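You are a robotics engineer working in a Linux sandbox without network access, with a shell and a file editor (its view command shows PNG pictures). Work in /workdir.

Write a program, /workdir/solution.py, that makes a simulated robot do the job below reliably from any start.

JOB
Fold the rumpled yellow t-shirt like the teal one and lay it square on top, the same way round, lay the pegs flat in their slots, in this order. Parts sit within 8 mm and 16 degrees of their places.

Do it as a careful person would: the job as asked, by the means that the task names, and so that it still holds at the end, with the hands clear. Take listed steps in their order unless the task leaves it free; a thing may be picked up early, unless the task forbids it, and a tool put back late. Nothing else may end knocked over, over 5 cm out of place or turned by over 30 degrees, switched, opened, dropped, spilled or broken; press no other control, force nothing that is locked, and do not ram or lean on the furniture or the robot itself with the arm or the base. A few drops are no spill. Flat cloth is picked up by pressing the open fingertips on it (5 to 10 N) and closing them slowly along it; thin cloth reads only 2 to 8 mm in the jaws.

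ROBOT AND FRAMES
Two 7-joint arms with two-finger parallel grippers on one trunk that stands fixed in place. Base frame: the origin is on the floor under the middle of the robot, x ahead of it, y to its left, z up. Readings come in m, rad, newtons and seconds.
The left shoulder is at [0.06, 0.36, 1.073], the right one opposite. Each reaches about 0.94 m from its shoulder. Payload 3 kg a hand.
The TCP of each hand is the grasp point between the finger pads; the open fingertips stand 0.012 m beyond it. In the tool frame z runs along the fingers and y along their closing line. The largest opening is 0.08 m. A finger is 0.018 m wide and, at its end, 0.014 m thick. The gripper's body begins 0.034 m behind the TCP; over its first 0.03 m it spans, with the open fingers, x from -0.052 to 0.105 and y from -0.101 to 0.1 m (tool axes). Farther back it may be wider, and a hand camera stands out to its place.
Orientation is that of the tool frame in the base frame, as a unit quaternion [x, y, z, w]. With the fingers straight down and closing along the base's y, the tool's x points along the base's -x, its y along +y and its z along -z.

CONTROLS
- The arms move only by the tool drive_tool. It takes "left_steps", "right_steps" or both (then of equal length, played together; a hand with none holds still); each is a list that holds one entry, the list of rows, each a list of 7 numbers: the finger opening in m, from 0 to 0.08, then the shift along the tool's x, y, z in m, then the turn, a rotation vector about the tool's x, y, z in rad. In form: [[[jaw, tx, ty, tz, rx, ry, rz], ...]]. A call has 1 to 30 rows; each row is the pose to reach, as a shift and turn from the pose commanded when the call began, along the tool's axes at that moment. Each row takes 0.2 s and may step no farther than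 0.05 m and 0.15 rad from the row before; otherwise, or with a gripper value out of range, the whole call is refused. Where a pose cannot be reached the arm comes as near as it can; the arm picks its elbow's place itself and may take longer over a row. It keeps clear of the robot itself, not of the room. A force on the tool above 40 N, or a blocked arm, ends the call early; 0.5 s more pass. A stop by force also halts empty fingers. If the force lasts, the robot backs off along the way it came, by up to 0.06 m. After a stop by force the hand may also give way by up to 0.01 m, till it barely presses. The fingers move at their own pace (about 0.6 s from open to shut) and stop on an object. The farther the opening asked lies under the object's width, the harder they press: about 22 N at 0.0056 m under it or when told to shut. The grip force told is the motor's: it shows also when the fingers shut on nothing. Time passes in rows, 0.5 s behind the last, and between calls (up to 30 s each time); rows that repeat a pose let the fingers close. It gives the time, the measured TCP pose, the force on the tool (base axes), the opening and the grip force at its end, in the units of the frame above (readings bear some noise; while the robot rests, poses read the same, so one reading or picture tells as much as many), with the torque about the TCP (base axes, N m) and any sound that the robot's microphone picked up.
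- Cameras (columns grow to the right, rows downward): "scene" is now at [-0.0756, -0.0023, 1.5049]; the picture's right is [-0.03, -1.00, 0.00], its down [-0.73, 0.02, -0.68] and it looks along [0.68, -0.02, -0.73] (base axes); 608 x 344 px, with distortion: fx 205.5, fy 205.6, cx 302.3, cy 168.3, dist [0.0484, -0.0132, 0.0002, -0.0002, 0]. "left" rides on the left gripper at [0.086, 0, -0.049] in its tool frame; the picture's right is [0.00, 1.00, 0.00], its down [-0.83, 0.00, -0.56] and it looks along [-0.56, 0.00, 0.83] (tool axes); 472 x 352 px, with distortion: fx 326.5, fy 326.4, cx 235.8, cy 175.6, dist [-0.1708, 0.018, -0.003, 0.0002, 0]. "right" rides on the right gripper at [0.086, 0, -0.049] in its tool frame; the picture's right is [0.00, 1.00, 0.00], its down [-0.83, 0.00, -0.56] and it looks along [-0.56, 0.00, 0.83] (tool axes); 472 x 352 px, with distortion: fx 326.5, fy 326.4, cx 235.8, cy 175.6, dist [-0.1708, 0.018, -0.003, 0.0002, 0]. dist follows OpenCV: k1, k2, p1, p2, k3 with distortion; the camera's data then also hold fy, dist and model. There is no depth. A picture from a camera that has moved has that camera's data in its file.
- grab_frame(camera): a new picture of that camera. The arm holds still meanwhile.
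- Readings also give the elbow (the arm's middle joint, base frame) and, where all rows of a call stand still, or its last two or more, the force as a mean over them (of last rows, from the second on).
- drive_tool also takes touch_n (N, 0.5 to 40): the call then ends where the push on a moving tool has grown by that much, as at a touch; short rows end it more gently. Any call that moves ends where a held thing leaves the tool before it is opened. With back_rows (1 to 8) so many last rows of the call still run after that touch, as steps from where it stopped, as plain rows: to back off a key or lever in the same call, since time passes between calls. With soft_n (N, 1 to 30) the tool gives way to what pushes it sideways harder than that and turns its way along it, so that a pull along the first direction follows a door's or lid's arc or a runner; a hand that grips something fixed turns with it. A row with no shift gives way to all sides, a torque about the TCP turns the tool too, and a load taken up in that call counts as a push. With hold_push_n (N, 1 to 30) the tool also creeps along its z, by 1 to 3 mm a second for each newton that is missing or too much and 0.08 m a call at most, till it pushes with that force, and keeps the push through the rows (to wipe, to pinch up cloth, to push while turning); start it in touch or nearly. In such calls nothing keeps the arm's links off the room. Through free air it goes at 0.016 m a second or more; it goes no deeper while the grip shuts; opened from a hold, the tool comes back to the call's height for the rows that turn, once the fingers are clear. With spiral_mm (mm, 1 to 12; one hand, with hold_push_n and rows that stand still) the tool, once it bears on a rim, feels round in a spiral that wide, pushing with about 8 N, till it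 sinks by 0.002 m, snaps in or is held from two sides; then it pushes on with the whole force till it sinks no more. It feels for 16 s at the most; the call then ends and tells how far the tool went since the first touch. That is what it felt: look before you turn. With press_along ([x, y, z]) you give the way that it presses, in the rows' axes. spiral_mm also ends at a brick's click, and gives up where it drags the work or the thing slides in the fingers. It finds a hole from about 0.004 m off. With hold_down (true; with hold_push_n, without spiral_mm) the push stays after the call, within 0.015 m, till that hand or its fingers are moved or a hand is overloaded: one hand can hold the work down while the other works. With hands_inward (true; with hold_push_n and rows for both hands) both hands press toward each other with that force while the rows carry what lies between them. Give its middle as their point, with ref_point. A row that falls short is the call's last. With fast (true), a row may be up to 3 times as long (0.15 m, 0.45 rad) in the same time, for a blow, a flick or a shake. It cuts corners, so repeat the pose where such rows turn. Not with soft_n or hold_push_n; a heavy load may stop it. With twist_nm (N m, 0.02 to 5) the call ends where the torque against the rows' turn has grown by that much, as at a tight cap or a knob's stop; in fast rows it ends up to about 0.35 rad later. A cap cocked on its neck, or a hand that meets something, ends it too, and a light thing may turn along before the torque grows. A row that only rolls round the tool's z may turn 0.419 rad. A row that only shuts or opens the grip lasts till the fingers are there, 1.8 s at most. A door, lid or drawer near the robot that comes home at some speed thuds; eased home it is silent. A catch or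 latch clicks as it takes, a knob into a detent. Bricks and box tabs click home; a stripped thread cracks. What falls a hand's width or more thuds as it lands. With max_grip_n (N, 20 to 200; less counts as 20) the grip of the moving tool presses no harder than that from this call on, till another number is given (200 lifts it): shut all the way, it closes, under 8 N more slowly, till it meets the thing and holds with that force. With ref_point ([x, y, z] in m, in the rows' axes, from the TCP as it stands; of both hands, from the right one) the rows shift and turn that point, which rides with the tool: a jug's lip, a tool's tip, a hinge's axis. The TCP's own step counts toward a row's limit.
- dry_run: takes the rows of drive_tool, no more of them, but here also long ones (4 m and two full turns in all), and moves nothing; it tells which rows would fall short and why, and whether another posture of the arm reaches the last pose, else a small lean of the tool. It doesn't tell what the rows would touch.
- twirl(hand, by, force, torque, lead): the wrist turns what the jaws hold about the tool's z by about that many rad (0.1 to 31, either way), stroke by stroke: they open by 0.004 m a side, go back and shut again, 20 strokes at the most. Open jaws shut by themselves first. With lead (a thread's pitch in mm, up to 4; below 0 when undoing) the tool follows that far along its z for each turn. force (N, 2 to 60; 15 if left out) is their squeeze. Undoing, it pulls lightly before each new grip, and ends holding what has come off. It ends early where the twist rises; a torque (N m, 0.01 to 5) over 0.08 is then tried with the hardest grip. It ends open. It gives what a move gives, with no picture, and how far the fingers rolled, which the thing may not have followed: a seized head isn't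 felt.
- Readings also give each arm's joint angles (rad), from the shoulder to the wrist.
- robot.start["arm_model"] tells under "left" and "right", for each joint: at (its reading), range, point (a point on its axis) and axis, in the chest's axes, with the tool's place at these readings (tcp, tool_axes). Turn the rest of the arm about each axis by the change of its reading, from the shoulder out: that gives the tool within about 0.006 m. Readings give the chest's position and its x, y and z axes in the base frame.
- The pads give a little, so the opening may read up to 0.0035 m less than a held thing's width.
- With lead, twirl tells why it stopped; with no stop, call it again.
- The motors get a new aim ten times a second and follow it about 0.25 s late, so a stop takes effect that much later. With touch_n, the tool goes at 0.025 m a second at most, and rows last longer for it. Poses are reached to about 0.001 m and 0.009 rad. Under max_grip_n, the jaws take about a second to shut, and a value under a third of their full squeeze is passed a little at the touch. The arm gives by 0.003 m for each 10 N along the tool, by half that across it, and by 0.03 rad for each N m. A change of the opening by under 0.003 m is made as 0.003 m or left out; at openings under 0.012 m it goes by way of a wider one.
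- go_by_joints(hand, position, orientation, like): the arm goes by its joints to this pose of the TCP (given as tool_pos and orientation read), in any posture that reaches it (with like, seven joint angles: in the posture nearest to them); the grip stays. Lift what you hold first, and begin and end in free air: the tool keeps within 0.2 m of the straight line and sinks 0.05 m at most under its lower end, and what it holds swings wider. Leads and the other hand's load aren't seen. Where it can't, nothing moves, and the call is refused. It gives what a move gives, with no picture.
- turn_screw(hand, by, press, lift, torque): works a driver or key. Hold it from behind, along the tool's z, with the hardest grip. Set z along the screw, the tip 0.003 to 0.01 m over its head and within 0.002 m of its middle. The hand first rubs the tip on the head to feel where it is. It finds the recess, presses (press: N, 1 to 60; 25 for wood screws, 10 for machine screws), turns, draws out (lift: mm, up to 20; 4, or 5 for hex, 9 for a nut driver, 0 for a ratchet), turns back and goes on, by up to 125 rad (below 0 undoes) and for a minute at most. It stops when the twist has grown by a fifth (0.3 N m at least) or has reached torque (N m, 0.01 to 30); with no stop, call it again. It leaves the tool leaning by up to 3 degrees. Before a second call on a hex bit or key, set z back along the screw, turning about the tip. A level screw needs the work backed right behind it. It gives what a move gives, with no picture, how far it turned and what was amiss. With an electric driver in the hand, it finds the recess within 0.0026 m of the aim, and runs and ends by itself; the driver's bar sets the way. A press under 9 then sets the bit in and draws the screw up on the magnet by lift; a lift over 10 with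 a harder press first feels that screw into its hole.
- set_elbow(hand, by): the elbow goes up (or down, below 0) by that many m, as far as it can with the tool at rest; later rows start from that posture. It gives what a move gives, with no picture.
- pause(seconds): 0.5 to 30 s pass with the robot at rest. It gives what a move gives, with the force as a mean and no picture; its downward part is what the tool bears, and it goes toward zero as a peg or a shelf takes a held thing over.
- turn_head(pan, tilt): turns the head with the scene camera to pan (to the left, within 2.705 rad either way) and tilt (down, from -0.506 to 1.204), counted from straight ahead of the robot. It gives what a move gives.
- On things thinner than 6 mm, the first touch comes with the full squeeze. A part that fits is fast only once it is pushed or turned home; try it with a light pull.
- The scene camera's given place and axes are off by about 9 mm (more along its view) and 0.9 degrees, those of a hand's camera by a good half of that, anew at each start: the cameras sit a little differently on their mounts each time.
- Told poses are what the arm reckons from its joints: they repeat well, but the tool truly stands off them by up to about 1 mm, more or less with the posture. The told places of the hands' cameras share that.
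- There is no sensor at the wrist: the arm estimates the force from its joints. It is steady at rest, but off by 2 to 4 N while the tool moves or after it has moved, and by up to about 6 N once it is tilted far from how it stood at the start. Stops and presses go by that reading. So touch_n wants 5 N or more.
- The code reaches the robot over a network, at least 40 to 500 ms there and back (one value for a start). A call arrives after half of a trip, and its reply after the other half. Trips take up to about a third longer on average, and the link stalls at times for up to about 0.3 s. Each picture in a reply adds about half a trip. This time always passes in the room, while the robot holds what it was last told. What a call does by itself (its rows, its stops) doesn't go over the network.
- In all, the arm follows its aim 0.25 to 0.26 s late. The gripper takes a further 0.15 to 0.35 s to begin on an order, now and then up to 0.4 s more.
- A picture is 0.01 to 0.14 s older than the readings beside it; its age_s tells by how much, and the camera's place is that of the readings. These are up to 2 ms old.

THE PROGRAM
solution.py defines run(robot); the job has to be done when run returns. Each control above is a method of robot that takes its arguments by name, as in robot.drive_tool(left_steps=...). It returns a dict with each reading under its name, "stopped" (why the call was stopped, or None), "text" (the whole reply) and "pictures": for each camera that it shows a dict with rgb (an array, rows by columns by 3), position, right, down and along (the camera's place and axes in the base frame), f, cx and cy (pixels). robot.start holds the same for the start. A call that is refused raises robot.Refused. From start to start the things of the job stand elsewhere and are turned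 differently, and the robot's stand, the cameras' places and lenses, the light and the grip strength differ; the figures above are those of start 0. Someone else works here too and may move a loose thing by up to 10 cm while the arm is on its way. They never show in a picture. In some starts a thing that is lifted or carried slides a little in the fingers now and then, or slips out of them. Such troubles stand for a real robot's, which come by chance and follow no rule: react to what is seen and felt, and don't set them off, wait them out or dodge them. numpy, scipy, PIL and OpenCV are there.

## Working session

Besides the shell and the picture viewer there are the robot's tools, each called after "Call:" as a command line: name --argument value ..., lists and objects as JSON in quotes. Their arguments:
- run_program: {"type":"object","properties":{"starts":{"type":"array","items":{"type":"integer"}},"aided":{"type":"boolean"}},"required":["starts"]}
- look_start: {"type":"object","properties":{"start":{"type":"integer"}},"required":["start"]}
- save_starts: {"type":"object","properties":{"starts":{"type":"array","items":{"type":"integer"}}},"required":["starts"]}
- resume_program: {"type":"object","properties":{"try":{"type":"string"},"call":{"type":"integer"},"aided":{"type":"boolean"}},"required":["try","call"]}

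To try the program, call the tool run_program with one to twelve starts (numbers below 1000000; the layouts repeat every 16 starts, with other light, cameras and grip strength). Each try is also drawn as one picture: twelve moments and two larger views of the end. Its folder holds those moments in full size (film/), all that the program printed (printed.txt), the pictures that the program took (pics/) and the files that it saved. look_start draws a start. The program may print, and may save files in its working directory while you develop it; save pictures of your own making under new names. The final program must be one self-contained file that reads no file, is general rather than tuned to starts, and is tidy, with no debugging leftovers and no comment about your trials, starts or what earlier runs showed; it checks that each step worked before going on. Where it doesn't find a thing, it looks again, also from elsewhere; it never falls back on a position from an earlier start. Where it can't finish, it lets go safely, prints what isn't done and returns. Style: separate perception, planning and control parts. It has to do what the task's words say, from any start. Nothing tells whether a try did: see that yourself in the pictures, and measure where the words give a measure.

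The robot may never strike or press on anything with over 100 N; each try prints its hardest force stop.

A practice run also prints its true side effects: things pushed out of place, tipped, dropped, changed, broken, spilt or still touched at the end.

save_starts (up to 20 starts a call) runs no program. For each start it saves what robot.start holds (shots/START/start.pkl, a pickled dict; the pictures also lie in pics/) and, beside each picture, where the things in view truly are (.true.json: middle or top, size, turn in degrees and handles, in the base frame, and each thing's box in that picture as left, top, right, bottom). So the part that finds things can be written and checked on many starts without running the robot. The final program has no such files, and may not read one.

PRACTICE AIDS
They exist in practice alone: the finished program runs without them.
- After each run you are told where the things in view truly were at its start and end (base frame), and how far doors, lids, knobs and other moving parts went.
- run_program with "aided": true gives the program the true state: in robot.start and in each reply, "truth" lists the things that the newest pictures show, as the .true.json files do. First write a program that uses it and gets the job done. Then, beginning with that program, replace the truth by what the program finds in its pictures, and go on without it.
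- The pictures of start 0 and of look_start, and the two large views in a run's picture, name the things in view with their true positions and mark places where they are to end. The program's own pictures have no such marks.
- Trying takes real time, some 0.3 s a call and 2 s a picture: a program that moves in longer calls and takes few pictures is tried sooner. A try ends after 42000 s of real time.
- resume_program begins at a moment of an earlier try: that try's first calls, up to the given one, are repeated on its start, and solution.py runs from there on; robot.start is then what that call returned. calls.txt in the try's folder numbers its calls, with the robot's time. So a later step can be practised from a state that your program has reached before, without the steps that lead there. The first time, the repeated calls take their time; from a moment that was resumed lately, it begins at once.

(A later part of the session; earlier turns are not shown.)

```bash
cd /workdir; sed -n 355,620p job.py
```

```text
def find_board(view, guess):
    """The board under the pile, whichever shirt lies on top; guess is a spot near it."""
    chart = Chart(view, BOARD_Z, guess.xy, 0.33, 0.0015)
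    cloth = chart.teal(-0.25) | chart.yellow()
    guesses = [guess]
    for blob in chart.blobs(cloth, 0.02, 0.01):
        top, _ = box_around(chart.xy[blob])
        lift = (PILE_Z - BOARD_Z) / (view.place[2] - BOARD_Z)
        guesses.append(Spot(top.xy + (view.place[:2] - top.xy) * lift, top.yaw))
    covered = cv2.dilate((cloth | chart.red()).astype(np.uint8), chart.disc(0.003)) > 0
    fits = [fit_edges(chart, chart.blue, chart.seen & ~covered, *rim(BOARD_SIZE), spot, 0.024, 0.15)
            for spot in guesses]
    board, shown = max(fits, key=lambda fit: fit[1])
    return board if shown > 0.6 else None


Garment = namedtuple("Garment", "spot size outline")


def folded_shirt(line):
    """A folded shirt from its outline; it faces the end that the neck is cut out of."""
    box, size = box_around(line)
    if size[0] < size[1]:
        box = Spot(box.xy, box.yaw + 90)
    along = box.xy @ unit(box.yaw)
    left, _ = straight_edge(line, box.yaw + 90, (-along - 0.07, -along + 0.07))
    right, _ = straight_edge(line, box.yaw - 90, (along - 0.07, along + 0.07))
    axis = Spot((left.xy + right.xy) / 2, (left.yaw + right.yaw) / 2)
    ahead, aside = axis.local(line).T
    neck = ahead[np.abs(aside) < 0.02]
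    back_to_front = neck.size and ahead.max() - neck.max() < neck.min() - ahead.min()
    spot = Spot(axis.at((ahead.max() + ahead.min()) / 2), wrap(axis.yaw + 180 * back_to_front))
    return Garment(spot, np.array([np.ptp(ahead), distance(left.xy, right.xy)]), line)


def find_teal(view, middle):
    chart = Chart(view, PILE_Z - 0.01, middle, 0.25)
    blobs = chart.blobs(chart.teal(-0.15), 0.025, 0.004)
    return folded_shirt(chart.outline(blobs[0])) if blobs else None


def find_folded_yellow(view, middle):
    """The yellow shirt on the pile, if its front shows."""
    chart, blob = yellow_blob(view, PILE_Z + 0.015, middle, 0.25)
    if blob is None or print_middle(chart, blob) is None:
        return None
    return folded_shirt(chart.outline(blob))


def lies_square(top, under):
    """Whether a folded shirt faces the same way as the one under it, with their edges together."""
    edges = [np.percentile(under.spot.local(shirt.outline), [2, 98], axis=0) for shirt in (top, under)]
    return np.abs(edges[0] - edges[1]).max() < 0.03 and abs(wrap(top.spot.yaw - under.spot.yaw)) < 16


def find_holder(view, guess=None):
    """The peg holder, facing along its slots; guess is where it was seen last."""
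    reach = 0.003
    if guess is None:
        chart = Chart(view, HOLDER_Z, (0.78, 0.28), 0.3)
        for blob in chart.blobs(cv2.blur(chart.teal(0.0).astype(np.float32), (5, 5)) > 0.5, 0.008, 0.004):
            spot, size = box_around(chart.xy[blob])
            if size[0] > size[1]:
                spot, size = Spot(spot.xy, wrap(spot.yaw + 90, 180)), size[::-1]
            if np.abs(size - HOLDER_SIZE).max() < 0.025:
                guess, reach = spot, 0.009
    if guess is None:
        return None
    chart = Chart(view, HOLDER_Z, guess.xy, 0.11, 0.0004)
    rims = [rim(SLOT_SIZE, left) for left in slot_offsets()]
    points, normals = (np.concatenate(part) for part in zip(*rims))
    pegs = cv2.dilate(chart.red().astype(np.uint8), chart.disc(0.002)) > 0
    holder, shown = fit_edges(chart, chart.green, chart.seen & ~pegs, points, -normals,
                              guess, reach, 0.5)
    within = chart.seen & ~pegs & np.all(2 * np.abs(holder.local(chart.xy)) < HOLDER_SIZE, axis=-1)
    return holder if shown > 0.12 and chart.teal(0.08)[within].sum() > 0.35 * within.sum() else None


def slot_offsets():
    return (np.arange(SLOTS) - (SLOTS - 1) / 2) * SLOT_PITCH


Peg = namedtuple("Peg", "spot size floor")


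def find_pegs(view, middle, radius, holder):
    """The red patches in view, each with the height of what it lies on; pegs that touch make one."""
    chart = Chart(view, MAT_Z + PEG_HEIGHT / 2, middle, radius, max(0.0004, radius / 400))
    joined = cv2.morphologyEx(chart.red().astype(np.uint8), cv2.MORPH_CLOSE, chart.disc(0.003))
    grainy = np.abs(chart.blue - cv2.GaussianBlur(chart.blue, (0, 0), 0.003 / chart.grain))
    pegs = []
    for blob in chart.blobs(joined, 0.0003, 0.0015):
        axis = np.linalg.eigh(np.cov(chart.xy[blob].T))[1][:, 1]
        frame = Spot(chart.xy[blob].mean(0), wrap(heading(axis), 180))
        near, far = (cv2.dilate(blob.astype(np.uint8), chart.disc(d)) > 0 for d in (0.012, 0.03))
        floor = MAT_Z if np.median(grainy[far & ~near]) > 0.025 else TABLE_Z
        if np.all(2 * np.abs(holder.local(frame.xy)) < HOLDER_SIZE):
            floor = SLOT_Z
        pixels = view.pixels(chart.outline(blob), MAT_Z + PEG_HEIGHT / 2)
        foot, top = (frame.local(view.points(pixels, floor + z)) for z in (0, PEG_HEIGHT))
        low, high = np.maximum(foot.min(0), top.min(0)), np.minimum(foot.max(0), top.max(0))
        pegs.append(Peg(Spot(frame.at(*(low + high) / 2), frame.yaw), high - low, floor))
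    return pegs


def is_single(peg):
    return abs(peg.size[0] - PEG_LENGTH) < 0.012 and peg.size[1] < 0.03


def find_held_peg(view, grasp, foot_z):
    """Where the middle of the peg in the jaws is, told by the end nearer to the camera."""
    chart = Chart(view, foot_z, grasp.at(-0.03), 0.035, 0.00025)
    ahead, left = np.moveaxis(grasp.local(chart.xy), -1, 0)
    window = (np.abs(left) < 0.014) & (ahead < -0.012)
    blobs = chart.blobs(chart.red() & window, 0.00002, 0.001)
    held = sum(blob for blob in blobs if ahead[blob].max() > -0.016)
    if not np.any(held):
        return None
    end = np.percentile(ahead[held > 0], 0.5)
    sides = np.percentile(left[(held > 0) & (ahead < end + 0.004)], [1, 99])
    return grasp.at(end + PEG_LENGTH / 2 - 0.001, sides.mean())


def spring_height(views, holder, slot):
    """How high the bright spring of the peg in a slot is above that of one lying flat, from two views."""
    z, dots, slants = SLOT_Z + PEG_HEIGHT, [], []
    for view in views:
        chart, seen = Chart(view, z, slot.xy, 0.014, 0.0004), find_holder(view, holder)
        if seen is None or chart.red().mean() < 0.1:
            return np.inf
        white = cv2.GaussianBlur(chart.rgb.min(2), (0, 0), 0.001 / chart.grain)
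        by_peg = cv2.dilate(chart.red().astype(np.uint8), chart.disc(0.006)) > 0
        peak = np.unravel_index((white * by_peg * (chart.redness > -0.03)).argmax(), white.shape)
        dot = chart.xy[(white > 0.75 * white[peak]) & (distance(chart.xy, chart.xy[peak]) < 0.005)].mean(0)
        dots.append(dot - seen.at(*holder.local(slot.xy)))
        slants.append((dot - view.place[:2]) / (view.place[2] - z))
    apart = slants[0] - slants[1]
    return (dots[0] - dots[1]) @ apart / (apart @ apart)


def slot_spots(holder):
    """The slots from left to right."""
    return [Spot(holder.at(0, left), holder.yaw) for left in slot_offsets()[::-1]]


Survey = namedtuple("Survey", "holder empty loose")


def survey_pegs(view):
    """The holder, the numbers of its empty slots and the loose pegs from left to right, or None."""
    holder = find_holder(view)
    if holder is None:
        return None
    loose, empty = [], set(range(SLOTS))
    for peg in find_pegs(view, holder.at(-0.1), 0.3, holder):
        gaps = np.abs([slot.local(peg.spot.xy) for slot in slot_spots(holder)])
        empty -= set(np.flatnonzero(np.all(gaps < [PEG_LENGTH, peg.size[1] / 2 + 0.011], axis=1))
                     if peg.floor == SLOT_Z else [])
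        if not np.all(gaps < [0.012, 0.006], axis=1).any() or abs(wrap(peg.spot.yaw - holder.yaw, 180)) > 12:
            loose.append(peg)
    if empty and not loose:
        return None
    return Survey(holder, sorted(empty), sorted(loose, key=lambda peg: (-peg.floor, -peg.spot.xy[1])))


# ------------------------------------------------------------------ planning

SIDES = {"left": 1, "right": -1}
SLEEVE_BITE = {"left": 0.016, "right": 0.023}
FOLD_LINE, FOLD_SPAN, HALF_X = 0.207, 0.28, 0.668
HOLD_LINE, HOLD_SKEW, HOLD_MARGIN, HOLD_SPAN = 0.094, 0.010, 0.018, 0.146
LEFT_DROP, LEFT_SLACK = 0.012, 0.008
PILE_AHEAD, PILE_LEFT, PILE_TURN, PILE_END = 0.005, -0.012, -2, 0.080
WORK_SPOT = Spot(np.array([0.695, -0.215]), -6.0)
PEG_GRIP, PEG_OPENING, NUDGE = 0.008, 0.032, 0.035
LEFT_LEAN, RIGHT_LEAN = 12, 4
STEERED_SHARE, TURNING_LEVER = 0.5, 0.015


class Pose(namedtuple("Pose", "place axes")):
    """A hand's grasp point and its axes."""

    def shifted(self, x, y, z):
        return Pose(self.place + [x, y, z], self.axes)

    def raised(self, height):
        return self.shifted(0, 0, height)

    def withdrawn(self, length):
        return Pose(self.place - length * self.axes[:, 2], self.axes)

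    def leant(self, towards, angle, pivot):
        """Turned about a level axis through the pivot, so that the fingers point more towards a yaw."""
        turn = Rotation.from_rotvec(np.append(unit(towards - 90), 0) * angle, degrees=True).as_matrix()
        return Pose(pivot + turn @ (self.place - pivot), turn @ self.axes)


def pose_at(xy, z, yaw=0.0, lean=0.0, roll=0.0):
    """A hand that points down, with its camera on the side away from yaw.

    Its fingers lean ahead, towards yaw, and roll to the right of that.
    """
    turn = Rotation.from_euler("ZXY", [yaw, -roll, 180 - lean], degrees=True)
    return Pose(np.array([*xy, z]), turn.as_matrix())


def tips_at(xy, z, yaw, lean):
    """A hand whose fingertips come down to the height z."""
    lower_edge = FINGER_WIDTH / 2 * abs(np.sin(np.radians(lean)))
    return pose_at(xy, z + lower_edge, yaw, lean).withdrawn(TIP_LENGTH)


def aimed_at(xy, z, yaw, lean, away):
    """A hand whose camera looks at a point from this far away."""
    target = pose_at(xy, z, yaw, lean)
    return Pose(target.place - target.axes @ (CAMERA_AXIS * away + CAMERA_PLACE), target.axes)


def stretch(hand, pose):
    """How far the arm must reach from its shoulder to its wrist."""
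    wrist = pose.withdrawn(WRIST_BACK).place - SHOULDER[hand]
    along = wrist @ pose.axes[:, 2]
    return np.hypot(along, np.sqrt(max(wrist @ wrist - along ** 2, 0)) - WRIST_ASIDE)


def within_reach(hand, pose):
    """The pose, leant away from the shoulder as little as the arm's length allows."""
    outwards = heading(pose.place - SHOULDER[hand])
    leans = np.arange(0, 46, 2)
    options = [pose.leant(outwards, lean, pose.place) for lean in leans]
    return options[np.argmin(np.maximum([stretch(hand, option) for option in options], ARM_REACH) + 0.0004 * leans)]


def both_hands(line, z, span, left, right, drop=0.0):
    """Both hands on a line that points from the right hand to the left one.

    left and right give each hand's yaw from that line, its lean and its roll;
    the left hand is lower by drop.
    """
    return {hand: within_reach(hand, pose_at(line.at(SIDES[hand] * span / 2), z - lower, line.yaw + yaw, *tilt))
            for hand, (yaw, *tilt), lower in (("left", left, drop), ("right", right, 0))}


def rows_between(start, goal, step, turn=0.13):
    """The number of rows that a move needs."""
    angle = Rotation.from_matrix(start.axes.T @ goal.axes).magnitude()
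    return int(max(distance(start.place, goal.place) / step, angle / turn, 0.01) - 0.001) + 1


def between(start, goal, share):
    turn = Rotation.from_matrix(start.axes.T @ goal.axes).as_rotvec() * share
    return Pose(start.place + (goal.place - start.place) * share,
                start.axes @ Rotation.from_rotvec(turn).as_matrix())


def in_small_steps(start, path, step):
    """A path of poses for one or both hands, filled in so that each step fits in one row."""
    rows = []
    for goal in path:
        count = max(rows_between(start[hand], goal[hand], step) for hand in goal)
        rows += [{hand: between(start[hand], goal[hand], k / count) for hand in goal}
                 for k in range(1, count + 1)]
        start = goal
    return rows
```

```bash
cd /workdir; sed -n 620,875p job.py
```

```text
REST = {"left": pose_at((0.68, 0.27), 1.02, 0, -15), "right": pose_at((0.62, -0.45), 1.08, 0, -15)}
MAT_VIEWS = [REST["left"], pose_at((0.66, 0.20), 1.10, 0, -10), pose_at((0.70, 0.32), 1.10, 0, -10)]
HEAP_VIEWS = [pose_at((0.63, -0.04), 1.04, -15, -10), pose_at((0.60, 0.02), 1.12, -20, -10)]
OPEN_VIEWS = [pose_at((0.54, -0.02), 1.12, 0, -10), pose_at((0.58, -0.05), 1.14, 0, -12)]
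HALF_VIEWS = [pose_at((0.60, 0.05), 1.08, 0, -15), pose_at((0.62, 0.01), 1.04, 0, -18)]
PILE_VIEWS = [pose_at((0.56, -0.12), 1.10, -8, -12), pose_at((0.56, -0.08), 1.14, -15, -8)]


def board_views(board):
    y = max(board.xy[1], -0.45)
    return [pose_at((0.62, y), 1.08, 0, -15), pose_at((0.64, y + 0.05), 1.14, 0, -15),
            pose_at((0.66, y - 0.05), 1.12, 0, -12)]


def calibration_views(mat_xy):
    return [aimed_at(mat_xy, MAT_Z, 0, -15, 0.36), aimed_at(mat_xy, MAT_Z, -45, 10, 0.15),
            aimed_at(mat_xy, MAT_Z, 45, 10, 0.15), aimed_at(mat_xy - [0, 0.12], MAT_Z, 45, 10, 0.36)]


def sleeve_grips(sleeves):
    grips = {}
    for hand, tip in sleeves.items():
        xy = tip.at(SLEEVE_BITE[hand])
        grips[hand] = within_reach(hand, tips_at(xy, TABLE_Z, heading(xy - SHOULDER[hand][:2]), 18))
    return grips


def spreading_path(grips):
    """Lift the shirt clear by its sleeves, open it and draw it face up over the table's edge."""
    path = [{hand: grip.shifted(-0.04, 0.03 * SIDES[hand], 0.095) for hand, grip in grips.items()}]
    for x, z, span, toe, lean in [(0.58, 1.15, 0.36, 25, 15), (0.48, 1.12, 0.43, 25, 10),
                                  (0.50, 0.98, 0.43, 25, 10), (0.66, 0.86, 0.43, 15, 10),
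                                  (0.87, 0.80, 0.42, 5, 25)]:
        line = Spot(np.array([x, -0.06]), 90)
        path.append(both_hands(line, z, span, (-90 - toe, lean), (-90 + toe, lean)))
    return path


def halving_grips(hem, nearer=0.0):
    """A pinch near each side of the shirt, half way up."""
    return both_hands(Spot(hem.at(FOLD_LINE - nearer), hem.yaw + 90), TABLE_Z + 0.015, FOLD_SPAN, (0, 0), (0, 0))


def halving_paths(hem):
    """Lift the shirt so that it hangs in half and give it a quarter turn; then lay it front up."""
    def stage(xy, z, yaw, left, right):
        return both_hands(Spot(np.array(xy), yaw), z, FOLD_SPAN - 0.003, (0, *left), (0, *right))

    lift = [stage(hem.at(FOLD_LINE - 0.02), 0.90, hem.yaw + 90, (0, 0), (0, 0)),
            stage((0.70, -0.05), 1.08, 90, (0, 0), (0, 0)),
            stage((0.675, -0.05), 1.08, 45, (0, 0), (10, 0)),
            stage((HALF_X, -0.07), 1.04, 0, (10, 15), (18, 15))]
    lay = [stage((HALF_X, -0.075), 0.96, 0, (10, 20), (15, 20)),
           stage((HALF_X, 0.04), 0.84, 0, (10, 15), (15, 25)),
           stage((HALF_X, 0.15), 0.775, 0, (10, 10), (15, 25))]
    return lift, lay


def holding_grips(fold, lift=0.0):
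    """Two pinches through both halves, along the line of the far side fold."""
    line = Spot(fold.edge.at(HOLD_MARGIN + HOLD_SPAN / 2, HOLD_LINE),
                fold.edge.yaw + 180 - np.degrees(HOLD_SKEW / HOLD_SPAN))
    return both_hands(line, TABLE_Z + 0.019 + lift, HOLD_SPAN, (180, 8), (0, 8))


def piling_paths(fold, pile):
    """Carry the hanging shirt over the pile; then lower it, first to the right and back again.

    Going right lays the free side face down along the pile's left edge, and
    coming back turns the front over it, while the held side folds under.
    """
    def stage(xy, z, yaw, roll, drop=0.0):
        return both_hands(Spot(np.array(xy), yaw), z, HOLD_SPAN, (180, LEFT_LEAN, roll), (0, RIGHT_LEAN), drop)

    def over(left, height, roll, turn=0, flat=0.0):
        ahead, hanging_skew = HOLD_MARGIN + HOLD_SPAN / 2 - fold.length / 2, HOLD_SKEW * (1 - flat)
        turn += np.degrees((LEFT_SLACK * roll / 50 + HOLD_SKEW * flat) / HOLD_SPAN)
        return stage(pile.at(ahead, left + LEFT_SLACK / 2), PILE_Z + height - hanging_skew / 2,
                     pile.yaw + 180 - turn, roll, LEFT_DROP - hanging_skew)

    pile = Spot(pile.at(PILE_AHEAD, PILE_LEFT), pile.yaw + PILE_TURN)
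    carry = [holding_grips(fold._replace(edge=Spot(fold.edge.at(0, -0.03), fold.edge.yaw)), 0.16),
             stage((0.72, 0.05), 1.13, 100, 0), stage((0.71, -0.01), 1.17, 135, 25),
             over(0.15, 0.372, 50, 25)]
    out = [over(0.0875, 0.287, 55, 8), over(0.0275, 0.227, 50), over(-0.1325, 0.177, 45),
           over(-0.0925, 0.182, 45)]
    back = [over(-0.0325, 0.162, 45, flat=0.2), over(0.0275, 0.117, 45, flat=0.5),
            over(PILE_END - 0.011, 0.067, 40, flat=0.9), over(PILE_END, 0.036, 40, flat=1)]
    return carry, out, back


def board_course(start, goal, side):
    """The spots that the board passes when pushed to its left (side 1) or right, and where to push it.

    It slides sideways only while it turns, so half of that way is steered like a cart's.
    """
    share, shift = np.linspace(0, 1, 21), goal.xy - start.xy
    turn, length = wrap(goal.yaw - start.yaw, 180), np.linalg.norm(shift)
    drift = np.clip(wrap(heading(shift) - 90 * side - start.yaw - turn / 2), -40, 40)
    yaws = start.yaw + turn * share + STEERED_SHARE * drift * np.pi / 2 * np.sin(np.pi * share)
    way = length * cumulative_trapezoid(unit(yaws + 90 * side).T, share, axis=0, initial=0)
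    way += np.outer(share, shift - way[-1])
    lever = np.tan(np.radians(drift)) * (1 - STEERED_SHARE) * BOARD_SIZE[1] / 2
    lever += TURNING_LEVER * np.radians(turn) / length
    return [Spot(start.xy + xy, yaw) for xy, yaw in zip(way, yaws)], np.clip(-lever, -0.06, 0.06)


def next_board_spot(board, goal, side):
    """Where the next push should leave the board: half way, at the goal, or back for a new run."""
    ahead, left = goal.local(board.xy)
    if abs(ahead) > 0.02 + abs(left) / 2:
        return Spot(goal.at(ahead / 2, -0.13 * side), goal.yaw)
    return board_course(board, goal, side)[0][10] if abs(left) > 0.2 else goal


def pushing_paths(start, goal):
    """How the open right hand comes to the board's long edge, and how it pushes it to the goal."""
    def behind(spot, gap=0.0):
        edge = Spot(spot.xy, spot.yaw + 90 * side)
        return tips_at(edge.at(-BOARD_SIZE[1] / 2 - lead - gap, offset), TABLE_Z + 0.001, edge.yaw - 180 * side, lean)

    side, lean, lead = (1, -8, FINGER_WIDTH / 2) if start.local(goal.xy)[1] > 0 else (-1, -28, 0.002)
    course, offset = board_course(start, goal, side)
    while offset * side < 0.085 and max(stretch("right", behind(spot)) for spot in course) > ARM_REACH + 0.008:
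        offset += 0.002 * side
    come = [within_reach("right", behind(course[0], gap).raised(height))
            for gap, height in ((-0.06, 0.16), (0.027 - lead, 0.075), (0.027 - lead, 0.015))]
    return come, [behind(course[0], 0.025 - lead)] + [behind(spot) for spot in course]


def peg_lean(holder):
    """The least lean of the left hand at which it reaches all slots."""
    for lean in (10, 13, 16, 19):
        if all(stretch("left", peg_pose(slot, SLOT_Z, lean)) < ARM_REACH + 0.005 for slot in slot_spots(holder)):
            return lean
    raise Trouble("the peg holder is out of reach")


def peg_pose(spot, floor, lean):
    """The left hand round a peg that lies on this floor."""
    return tips_at(spot.xy, floor + PEG_GRIP, spot.yaw, lean)


def seating_path(slot, held, lean):
    """Dip the peg's near end into the slot, draw it against the near wall and level it.

    held is where the peg's middle lies, ahead and left of the fingertips.
    """
    def stage(ahead, height, tilt):
        middle = Spot(slot.at(ahead), slot.yaw)
        pose = peg_pose(Spot(middle.at(*-held), slot.yaw), SLOT_Z + height, lean)
        return pose.leant(slot.yaw, tilt, np.append(middle.at(-PEG_LENGTH / 2), SLOT_Z + height))

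    return [stage(0.005, 0.01, 8), stage(0.005, 0.002, 8), stage(-0.0011, 0.002, 8), stage(-0.001, 0.0008, 0)]


def spare_spot(survey):
    """A place on the mat that is far from the loose pegs."""
    places = [survey.holder.at(ahead, left) for ahead in (-0.12, -0.21) for left in (-0.06, 0, 0.06)]
    others = np.array([peg.spot.xy for peg in survey.loose])
    return Spot(max(places, key=lambda xy: distance(others, xy).min()), survey.holder.yaw)


def things_around(peg, pegs, holder):
    """The rims of the holder and of the other pegs, ahead and left of this peg."""
    things = [(holder, HOLDER_SIZE)] + [other[:2] for other in pegs if other is not peg]
    return np.concatenate([peg.spot.local(spot.xy + rim(np.maximum(size, 0.008))[0] @ spot.axes())
                           for spot, size in things])


def free_grasp(peg, pegs, holder):
    """How far from a peg's middle both fingers come down clear of other things, or None."""
    if not is_single(peg):
        return None
    if peg.floor == SLOT_Z:
        return 0.0
    ahead, left = things_around(peg, pegs, holder).T
    beside = ahead[np.abs(left) < PEG_OPENING / 2 + FINGER_THICKNESS + 0.001]
    return next((offset for offset in (0.0, 0.008, -0.008, 0.015, -0.015, 0.021, -0.021)
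                 if np.all(np.abs(beside - offset) > FINGER_WIDTH / 2 + 0.003)), None)


def nudging_path(peg, pegs, holder, lean):
    """Push a crowded peg out lengthwise with the shut fingers, the way with the most room."""
    things, (length, width) = things_around(peg, pegs, holder), peg.size

    def room(way, side):
        points = np.array([[-way * (length / 2 + 0.018), side * width / 2],
                           [way * (length / 2 + NUDGE - 0.01), side * (width / 2 - 0.01)]])
        return min(distance(things[:, None], points).min(), peg.spot.at(way * NUDGE)[0] - TABLE_EDGE_X - 0.02)

    way, side = max(product((1, -1), repeat=2), key=lambda choice: room(*choice))
    start, end = (peg_pose(Spot(peg.spot.at(way * (t - length / 2), side * width / 2), peg.spot.yaw),
                           peg.floor, lean) for t in (-0.018, NUDGE - FINGER_WIDTH / 2))
    return start, end


# ------------------------------------------------------------------- control

class Arms:
    """Drives the hands and their cameras; raises Trouble where a move does not arrive."""

    def __init__(self, robot):
        self.robot, self.readings = robot, dict(robot.start)
        self.jaws = dict.fromkeys(HANDS, WIDE)
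        self.mounts = dict.fromkeys(HANDS, np.zeros(6))

    def pose(self, hand):
        turn = Rotation.from_quat(self.readings[hand + "_orientation"])
        return Pose(np.array(self.readings[hand + "_tool_pos"]), turn.as_matrix())

    def opening(self, hand):
        return self.readings[hand + "_opening"]

    def play(self, rows, shares=None, **options):
        """One call; each row has a pose for each hand, and shares scale the openings row by row."""
        steps = {}
        for hand in rows[0]:
            now = self.pose(hand)
            steps[hand + "_steps"] = [[
                [self.jaws[hand] * share, *(now.axes.T @ (row[hand].place - now.place)),
                 *Rotation.from_matrix(now.axes.T @ row[hand].axes).as_rotvec()]
                for row, share in zip(rows, shares or [1] * len(rows))]]
        self.readings.update(self.robot.drive_tool(**steps, **options))

    def follow(self, path, step=0.045, **options):
        """Go through a list of poses by hand."""
        while path:
            rows = in_small_steps({hand: self.pose(hand) for hand in path[0]}, path, step)
            rows, path = rows[:23], rows[23:]
            self.play(rows, **options)
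            if self.readings["stopped"]:
                raise Trouble(f"a move was stopped ({self.readings['stopped']})")
            for hand, goal in rows[-1].items():
                if distance(self.pose(hand).place, goal.place) > 0.02:
                    raise Trouble(f"the {hand} hand did not arrive")

    def move(self, hand, *poses, **options):
        self.follow([{hand: pose} for pose in poses], **options)

    def feel(self, hand, *poses):
        """Go through the poses slowly; tells whether the hand came there without meeting anything."""
        self.play(in_small_steps({hand: self.pose(hand)}, [{hand: pose} for pose in poses], 0.005), touch_n=7)
        return distance(self.pose(hand).place, poses[-1].place) < 0.0025

    def grip(self, **openings):
        self.jaws.update(openings)
        self.play([{hand: self.pose(hand) for hand in openings}])

    def pinch(self, grips, opening, push, least=EMPTY):
        """Press the open fingertips on the cloth and close them along it; returns the hands that missed."""
        self.jaws.update(dict.fromkeys(grips, opening))
        for heights in ([0.06], [0.012, 0.003]):
            self.follow([{hand: grip.raised(height) for hand, grip in grips.items()} for height in heights])
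        self.play([{hand: self.pose(hand) for hand in grips}] * 3, [1, 0.5, 0], hold_push_n=push)
```

```bash
cd /workdir; cat sl.sh; grep -n "" runs/027_start57/log.txt | sed -n '/let_go>rest/,$p' | cut -c1-210 | head -190
```

```text
#!/bin/bash
# short log of the shirt part
sed '/lay_pegs/,$d' runs/$1/log.txt | grep -v "^[0-9]* pic\|find_holder" | sed 's/stopped in row [0-9]* (\(left\|right\) hand): the force on the tool/STOP/; s/fold_shirt>//; s/fold_in_half>//; s/lay_on_pile>//' | cut -c1-${2:-150}
97:78 t184 let_go>rest joints  |l [0.680 0.270 1.020] o0.0798 f0 e0.33
98:79 t187 let_go>rest joints  |r [0.620 -0.450 1.080] o0.0801 f0 e-0.38
99:80 t188 lay_pegs>search 3r  |l [0.680 0.270 1.020] o0.0798 f0 e0.33
100:81 pic left
101:  = find_holder ('[0.860 0.294] -6.4', '[0.857 0.293] -6')
102:  = survey_pegs ([0, 1, 2, 3, 4], ['[0.751 0.373] -12.0[0.071 0.018]', '[0.646 0.359] -16.7[0.072 0.019]', '[0.745 0.308] -2.1[0.069 0.020]', '[0.636 0.279] -20.1[0.072 0.021]', '[0.736 0.241] -0.3[0.071 0.
103:82 t191 move_peg>take_peg 8r  |l [0.749 0.373 0.828] o0.0596 f-0 e0.37
104:83 pic left
105:84 t192 move_peg>take_peg 3r  |l [0.749 0.373 0.789] o0.0316 f0 e0.37
106:85 t194 take_peg>feel 5r  |l [0.748 0.371 0.767] o0.0316 f1 e0.37
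107:86 t195 take_peg>grip 1r  |l [0.748 0.371 0.767] o0.0160 f2 e0.37
108:87 t196 move_peg>take_peg 1r  |l [0.749 0.373 0.802] o0.0160 f2 e0.37
109:88 t197 move_peg>seat_peg 3r  |l [0.865 0.361 0.804] o0.0160 f2 e0.36
110:89 t199 seat_peg>feel 4r  |l [0.866 0.362 0.787] o0.0160 f-0 e0.36
111:90 t200 move_peg>seat_peg 3r  |l [0.866 0.362 0.787] o0.0160 f-0 e0.36
112:91 pic left
113:  = find_held_peg ('[-0.538 1.475]', ('[-3.591 -0.190]', ('[0.864 0.362 0.773]', -7.0, 0)))
114:  = find_holder ('[0.859 0.293] -6.0', '[0.857 0.293] -6')
115:92 t201 move_peg>seat_peg 2r  |l [0.866 0.360 0.790] o0.0160 f-0 e0.36
116:93 t203 seat_peg>feel 6r  |l [0.864 0.360 0.777] o0.0160 f1 e0.36
117:94 t204 seat_peg>grip 1r  |l [0.864 0.360 0.777] o0.0230 f1 e0.36
118:95 t205 move_peg>seat_peg 1r  |l [0.863 0.359 0.795] o0.0230 f-0 e0.36
119:96 t206 move_peg>seat_peg 4r  |l [0.864 0.395 0.837] o0.0795 f1 e0.37
120:97 pic left
121:98 t208 move_peg>seat_peg 4r  |l [0.864 0.324 0.836] o0.0795 f1 e0.34
122:99 pic left
123:  = find_holder ('[0.859 0.294] -6.3', '[0.857 0.293] -6')
124:  = find_holder ('[0.860 0.294] -6.4', '[0.857 0.293] -6')
125:  = spring_height ('0.3', ('[0.863 0.360 0.762]', -6.0, 0))
126:100 t211 lay_pegs>search 8r  |l [0.681 0.271 1.021] o0.0795 f1 e0.33
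127:101 pic left
128:  = find_holder ('[0.859 0.295] -6.3', '[0.857 0.293] -6')
129:  = survey_pegs ([1, 2, 3, 4], ['[0.646 0.358] -16.5[0.072 0.019]', '[0.745 0.307] -2.4[0.069 0.020]', '[0.637 0.278] -19.8[0.072 0.021]', '[0.737 0.241] 0.0[0.071 0.020]'])
130:102 t213 move_peg>take_peg 7r  |l [0.644 0.359 0.828] o0.0594 f2 e0.36
131:103 pic left
132:104 t215 move_peg>take_peg 3r  |l [0.643 0.357 0.789] o0.0314 f1 e0.37
133:105 t216 take_peg>feel 5r  |l [0.644 0.358 0.767] o0.0314 f1 e0.37
134:106 t218 take_peg>grip 1r  |l [0.644 0.358 0.767] o0.0157 f1 e0.37
135:107 t218 move_peg>take_peg 1r  |l [0.643 0.359 0.802] o0.0157 f0 e0.37
136:108 t220 move_peg>seat_peg 5r  |l [0.861 0.327 0.804] o0.0157 f1 e0.34
137:109 t221 seat_peg>feel 4r  |l [0.862 0.329 0.787] o0.0157 f0 e0.34
138:110 t223 move_peg>seat_peg 3r  |l [0.862 0.329 0.787] o0.0157 f0 e0.34
139:111 pic left
140:  = find_held_peg ('[0.291 1.645]', ('[-3.743 -0.202]', ('[0.860 0.329 0.774]', 173.0, 1)))
141:  = find_holder ('[0.860 0.294] -6.5', '[0.857 0.293] -6')
142:112 t224 move_peg>seat_peg 2r  |l [0.862 0.326 0.791] o0.0157 f-1 e0.34
143:113 t226 seat_peg>feel 6r stopped in row 6 (left hand): the force on the tool changed by as much as was as |l [0.860 0.326 0.777] o0.0157 f2 e0.34
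144:114 t228 seat_peg>grip 1r  |l [0.860 0.326 0.777] o0.0227 f3 e0.34
145:115 t228 move_peg>seat_peg 1r  |l [0.860 0.327 0.795] o0.0227 f-0 e0.34
146:116 t230 move_peg>seat_peg 4r  |l [0.860 0.361 0.837] o0.0801 f1 e0.36
147:117 pic left
148:118 t231 move_peg>seat_peg 4r  |l [0.860 0.291 0.837] o0.0801 f1 e0.33
149:119 pic left
150:  = find_holder ('[0.860 0.299] -6.1', '[0.857 0.297] -6')
151:  = find_holder ('[0.860 0.298] -6.1', '[0.857 0.297] -6')
152:  = spring_height ('0.3', ('[0.859 0.328 0.762]', 172.0, 0))
153:120 t234 lay_pegs>search 8r  |l [0.679 0.270 1.018] o0.0801 f0 e0.33
154:121 pic left
155:  = find_holder ('[0.860 0.298] -6.1', '[0.857 0.297] -6')
156:  = survey_pegs ([2, 3, 4], ['[0.745 0.307] -2.2[0.069 0.020]', '[0.636 0.278] -19.9[0.072 0.021]', '[0.737 0.241] -0.2[0.070 0.020]'])
157:122 t237 move_peg>take_peg 7r  |l [0.743 0.307 0.828] o0.0599 f-0 e0.33
158:123 pic left
159:124 t238 move_peg>take_peg 3r  |l [0.742 0.306 0.789] o0.0319 f0 e0.33
160:125 t240 take_peg>feel 5r  |l [0.741 0.306 0.768] o0.0319 f0 e0.33
161:126 t241 take_peg>grip 1r  |l [0.741 0.306 0.768] o0.0157 f0 e0.33
162:127 t242 move_peg>take_peg 1r  |l [0.742 0.305 0.803] o0.0157 f0 e0.33
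163:128 t243 move_peg>seat_peg 3r  |l [0.857 0.299 0.803] o0.0157 f-1 e0.33
164:129 t245 seat_peg>feel 4r  |l [0.858 0.299 0.788] o0.0157 f0 e0.33
165:130 t246 move_peg>seat_peg 3r  |l [0.858 0.299 0.788] o0.0157 f0 e0.33
166:131 pic left
167:  = find_held_peg ('[0.095 1.554]', ('[-2.739 0.046]', ('[0.857 0.299 0.774]', 174.0, 0)))
168:  = find_holder ('[0.860 0.298] -6.0', '[0.857 0.297] -6')
169:132 t247 move_peg>seat_peg 2r  |l [0.860 0.296 0.790] o0.0157 f-1 e0.33
170:133 t249 seat_peg>feel 6r  |l [0.856 0.297 0.777] o0.0157 f1 e0.33
171:134 t250 seat_peg>grip 1r  |l [0.856 0.296 0.777] o0.0227 f2 e0.33
172:135 t251 move_peg>seat_peg 1r  |l [0.856 0.296 0.795] o0.0227 f-0 e0.33
173:136 t253 move_peg>seat_peg 4r  |l [0.856 0.332 0.836] o0.0801 f0 e0.35
174:137 pic left
175:138 t254 move_peg>seat_peg 4r  |l [0.857 0.262 0.836] o0.0801 f1 e0.32
176:139 pic left
177:  = find_holder ('[0.859 0.299] -6.1', '[0.856 0.297] -6')
178:  = find_holder ('[0.860 0.298] -6.0', '[0.856 0.297] -6')
179:  = spring_height ('-0.1', ('[0.855 0.297 0.762]', 174.0, 0))
180:140 t257 lay_pegs>search 8r  |l [0.680 0.270 1.020] o0.0801 f0 e0.33
181:141 pic left
182:  = find_holder ('[0.859 0.299] -6.1', '[0.856 0.297] -6')
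183:  = survey_pegs ([3, 4], ['[0.636 0.279] -20.3[0.072 0.021]', '[0.737 0.241] -0.5[0.071 0.020]'])
184:142 t260 move_peg>take_peg 7r  |l [0.634 0.279 0.828] o0.0599 f0 e0.34
185:143 pic left
186:144 t261 move_peg>take_peg 3r  |l [0.635 0.278 0.790] o0.0319 f0 e0.33
187:145 t263 take_peg>feel 5r  |l [0.635 0.278 0.767] o0.0319 f0 e0.33
188:146 t264 take_peg>grip 1r  |l [0.635 0.278 0.767] o0.0160 f0 e0.33
189:147 t265 move_peg>take_peg 1r  |l [0.635 0.279 0.802] o0.0160 f0 e0.33
190:148 t266 move_peg>seat_peg 5r  |l [0.853 0.265 0.804] o0.0160 f0 e0.31
191:149 t268 seat_peg>feel 4r  |l [0.853 0.265 0.787] o0.0160 f2 e0.31
192:150 t269 move_peg>seat_peg 3r  |l [0.853 0.265 0.787] o0.0160 f1 e0.31
193:151 pic left
194:  = find_held_peg ('[-0.273 0.968]', ('[-3.314 -0.194]', ('[0.852 0.265 0.774]', -6.0, 0)))
195:  = find_holder ('[0.859 0.298] -5.9', '[0.856 0.297] -6')
196:152 t270 move_peg>seat_peg 2r  |l [0.856 0.264 0.790] o0.0160 f0 e0.31
197:153 t272 seat_peg>feel 6r  |l [0.853 0.262 0.777] o0.0160 f3 e0.31
198:154 t273 seat_peg>grip 1r  |l [0.853 0.263 0.776] o0.0227 f4 e0.31
199:155 t274 move_peg>seat_peg 1r  |l [0.852 0.263 0.795] o0.0230 f2 e0.31
200:156 t276 move_peg>seat_peg 4r  |l [0.853 0.299 0.836] o0.0798 f-0 e0.33
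201:157 pic left
202:158 t278 move_peg>seat_peg 4r  |l [0.853 0.229 0.836] o0.0798 f0 e0.30
203:159 pic left
204:  = find_holder ('[0.862 0.303] -5.3', '[0.856 0.302] -6')
205:  = find_holder ('[0.860 0.303] -6.5', '[0.856 0.302] -6')
206:  = spring_height ('-0.3', ('[0.852 0.266 0.762]', -3.0, 0))
207:160 t280 lay_pegs>search 8r  |l [0.680 0.270 1.020] o0.0798 f-0 e0.32
208:161 pic left
209:  = find_holder ('[0.859 0.303] -6.2', '[0.856 0.302] -6')
210:  = survey_pegs ([4], ['[0.737 0.241] -0.5[0.071 0.020]'])
211:162 t283 move_peg>take_peg 7r  |l [0.735 0.241 0.828] o0.0599 f2 e0.29
212:163 pic left
213:164 t284 move_peg>take_peg 3r  |l [0.735 0.240 0.789] o0.0319 f2 e0.29
214:165 t286 take_peg>feel 5r  |l [0.736 0.241 0.767] o0.0319 f2 e0.29
215:166 t287 take_peg>grip 1r  |l [0.735 0.241 0.767] o0.0160 f1 e0.29
216:167 t288 move_peg>take_peg 1r  |l [0.735 0.240 0.802] o0.0160 f0 e0.29
217:168 t290 move_peg>seat_peg 3r  |l [0.850 0.237 0.803] o0.0160 f-0 e0.30
218:169 t291 seat_peg>feel 4r  |l [0.850 0.236 0.788] o0.0160 f2 e0.30
219:170 t292 move_peg>seat_peg 3r  |l [0.850 0.236 0.788] o0.0160 f2 e0.30
220:171 pic left
221:  = find_held_peg ('[0.228 -0.103]', ('[-4.145 -0.271]', ('[0.848 0.236 0.775]', -5.0, 0)))
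222:  = find_holder ('[0.859 0.303] -5.4', '[0.856 0.302] -6')
223:172 t294 move_peg>seat_peg 2r  |l [0.853 0.234 0.791] o0.0160 f0 e0.30
224:173 t295 seat_peg>feel 6r stopped in row 3 (left hand): the force on the tool changed by as much as was as |l [0.852 0.236 0.787] o0.0160 f1 e0.30
225:174 t298 lay_pegs>move_peg 7r  |l [0.655 0.385 0.808] o0.0160 f0 e0.37
226:175 t300 move_peg>feel 8r  |l [0.654 0.387 0.769] o0.0160 f1 e0.37
227:176 t302 move_peg>grip 1r  |l [0.654 0.387 0.769] o0.0319 f1 e0.37
228:177 t303 lay_pegs>move_peg 2r  |l [0.655 0.385 0.818] o0.0319 f-1 e0.37
229:178 t305 lay_pegs>search 8r  |l [0.680 0.271 1.021] o0.0801 f2 e0.33
230:179 pic left
231:  = find_holder ('[0.859 0.303] -6.2', '[0.856 0.302] -6')
232:  = survey_pegs ([4], ['[0.656 0.388] -5.6[0.073 0.019]'])
233:180 t308 move_peg>take_peg 8r  |l [0.652 0.388 0.828] o0.0599 f0 e0.37
234:181 pic left
235:182 t309 move_peg>take_peg 3r  |l [0.654 0.388 0.789] o0.0319 f0 e0.37
236:183 t311 take_peg>feel 5r  |l [0.653 0.388 0.767] o0.0319 f1 e0.37
237:184 t312 take_peg>grip 1r  |l [0.653 0.388 0.767] o0.0157 f1 e0.37
238:185 t313 move_peg>take_peg 1r  |l [0.654 0.388 0.802] o0.0157 f-0 e0.37
239:186 t315 move_peg>seat_peg 6r  |l [0.850 0.236 0.804] o0.0157 f-0 e0.30
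240:187 t317 seat_peg>feel 4r  |l [0.850 0.235 0.788] o0.0157 f-0 e0.30
241:188 t318 move_peg>seat_peg 3r  |l [0.850 0.235 0.788] o0.0157 f-0 e0.30
242:189 pic left
243:  = find_held_peg ('[0.936 0.819]', ('[-3.002 -0.063]', ('[0.849 0.235 0.774]', -5.0, 0)))
244:  = find_holder ('[0.859 0.303] -5.0', '[0.856 0.302] -6')
245:190 t320 move_peg>seat_peg 2r  |l [0.852 0.235 0.790] o0.0157 f-0 e0.30
246:191 t322 seat_peg>feel 6r  |l [0.849 0.235 0.777] o0.0160 f4 e0.30
247:192 t323 seat_peg>grip 1r  |l [0.849 0.236 0.776] o0.0230 f3 e0.30
248:193 t324 move_peg>seat_peg 1r  |l [0.849 0.235 0.795] o0.0230 f-0 e0.30
249:194 t326 move_peg>seat_peg 4r  |l [0.849 0.270 0.837] o0.0798 f0 e0.32
250:195 pic left
251:196 t327 move_peg>seat_peg 4r  |l [0.848 0.200 0.837] o0.0798 f-0 e0.29
252:197 pic left
253:  = find_holder ('[0.860 0.307] -6.0', '[0.856 0.306] -6')
254:  = find_holder ('[0.861 0.307] -5.9', '[0.856 0.306] -6')
255:  = spring_height ('-0.4', ('[0.848 0.238 0.762]', -3.0, 0))
256:198 t330 lay_pegs>search 8r  |l [0.679 0.271 1.019] o0.0798 f0 e0.33
257:199 pic left
258:  = find_holder ('[0.860 0.308] -5.9', '[0.856 0.306] -6')
259:  = survey_pegs ([], [])
260:END 0.3859
```

```bash
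cd /workdir; for d in runs/027_* runs/026_* runs/025_*; do echo -n "$d: "; grep "find_holder" $d/log.txt | sed "s/.*', '//; s/')//" | uniq | tr '\n' '|'; echo; done
```

```text
runs/027_start48: [0.862 0.300] -2|[0.859 0.301] -1|[0.858 0.301] -1|[0.858 0.300] -1|
runs/027_start49: [0.864 0.285] 0|[0.863 0.285] 0|[0.864 0.285] 0|[0.863 0.285] 0|[0.863 0.284] 0|[0.863 0.285] 0|
runs/027_start50: [0.863 0.295] 0|[0.861 0.295] 1|[0.860 0.295] 0|
runs/027_start52: [0.863 0.295] 0|
runs/027_start54: [0.862 0.264] -2|[0.861 0.264] -1|[0.860 0.264] -1|[0.859 0.264] -1|[0.858 0.263] -2|[0.858 0.262] -2|
runs/027_start56: [0.863 0.295] 0|[0.862 0.295] 0|[0.860 0.295] 0|[0.859 0.295] 0|
runs/027_start57: [0.857 0.293] -6|[0.857 0.297] -6|[0.856 0.297] -6|[0.856 0.302] -6|[0.856 0.306] -6|
runs/027_start58: [0.861 0.270] -5|[0.861 0.269] -6|[0.861 0.270] -5|[0.860 0.270] -6|
runs/027_start59: [0.863 0.304] -6|[0.862 0.304] -6|[0.861 0.304] -6|[0.860 0.304] -6|
runs/027_start60: [0.863 0.295] 0|[0.862 0.295] 0|
runs/027_start61: [0.863 0.295] 0|[0.863 0.294] 0|[0.862 0.294] -1|
runs/027_start62: [0.863 0.295] 0|[0.862 0.295] 0|[0.861 0.296] 0|
runs/026_start41: 
runs/026_start57: 
runs/025_start36: 
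```

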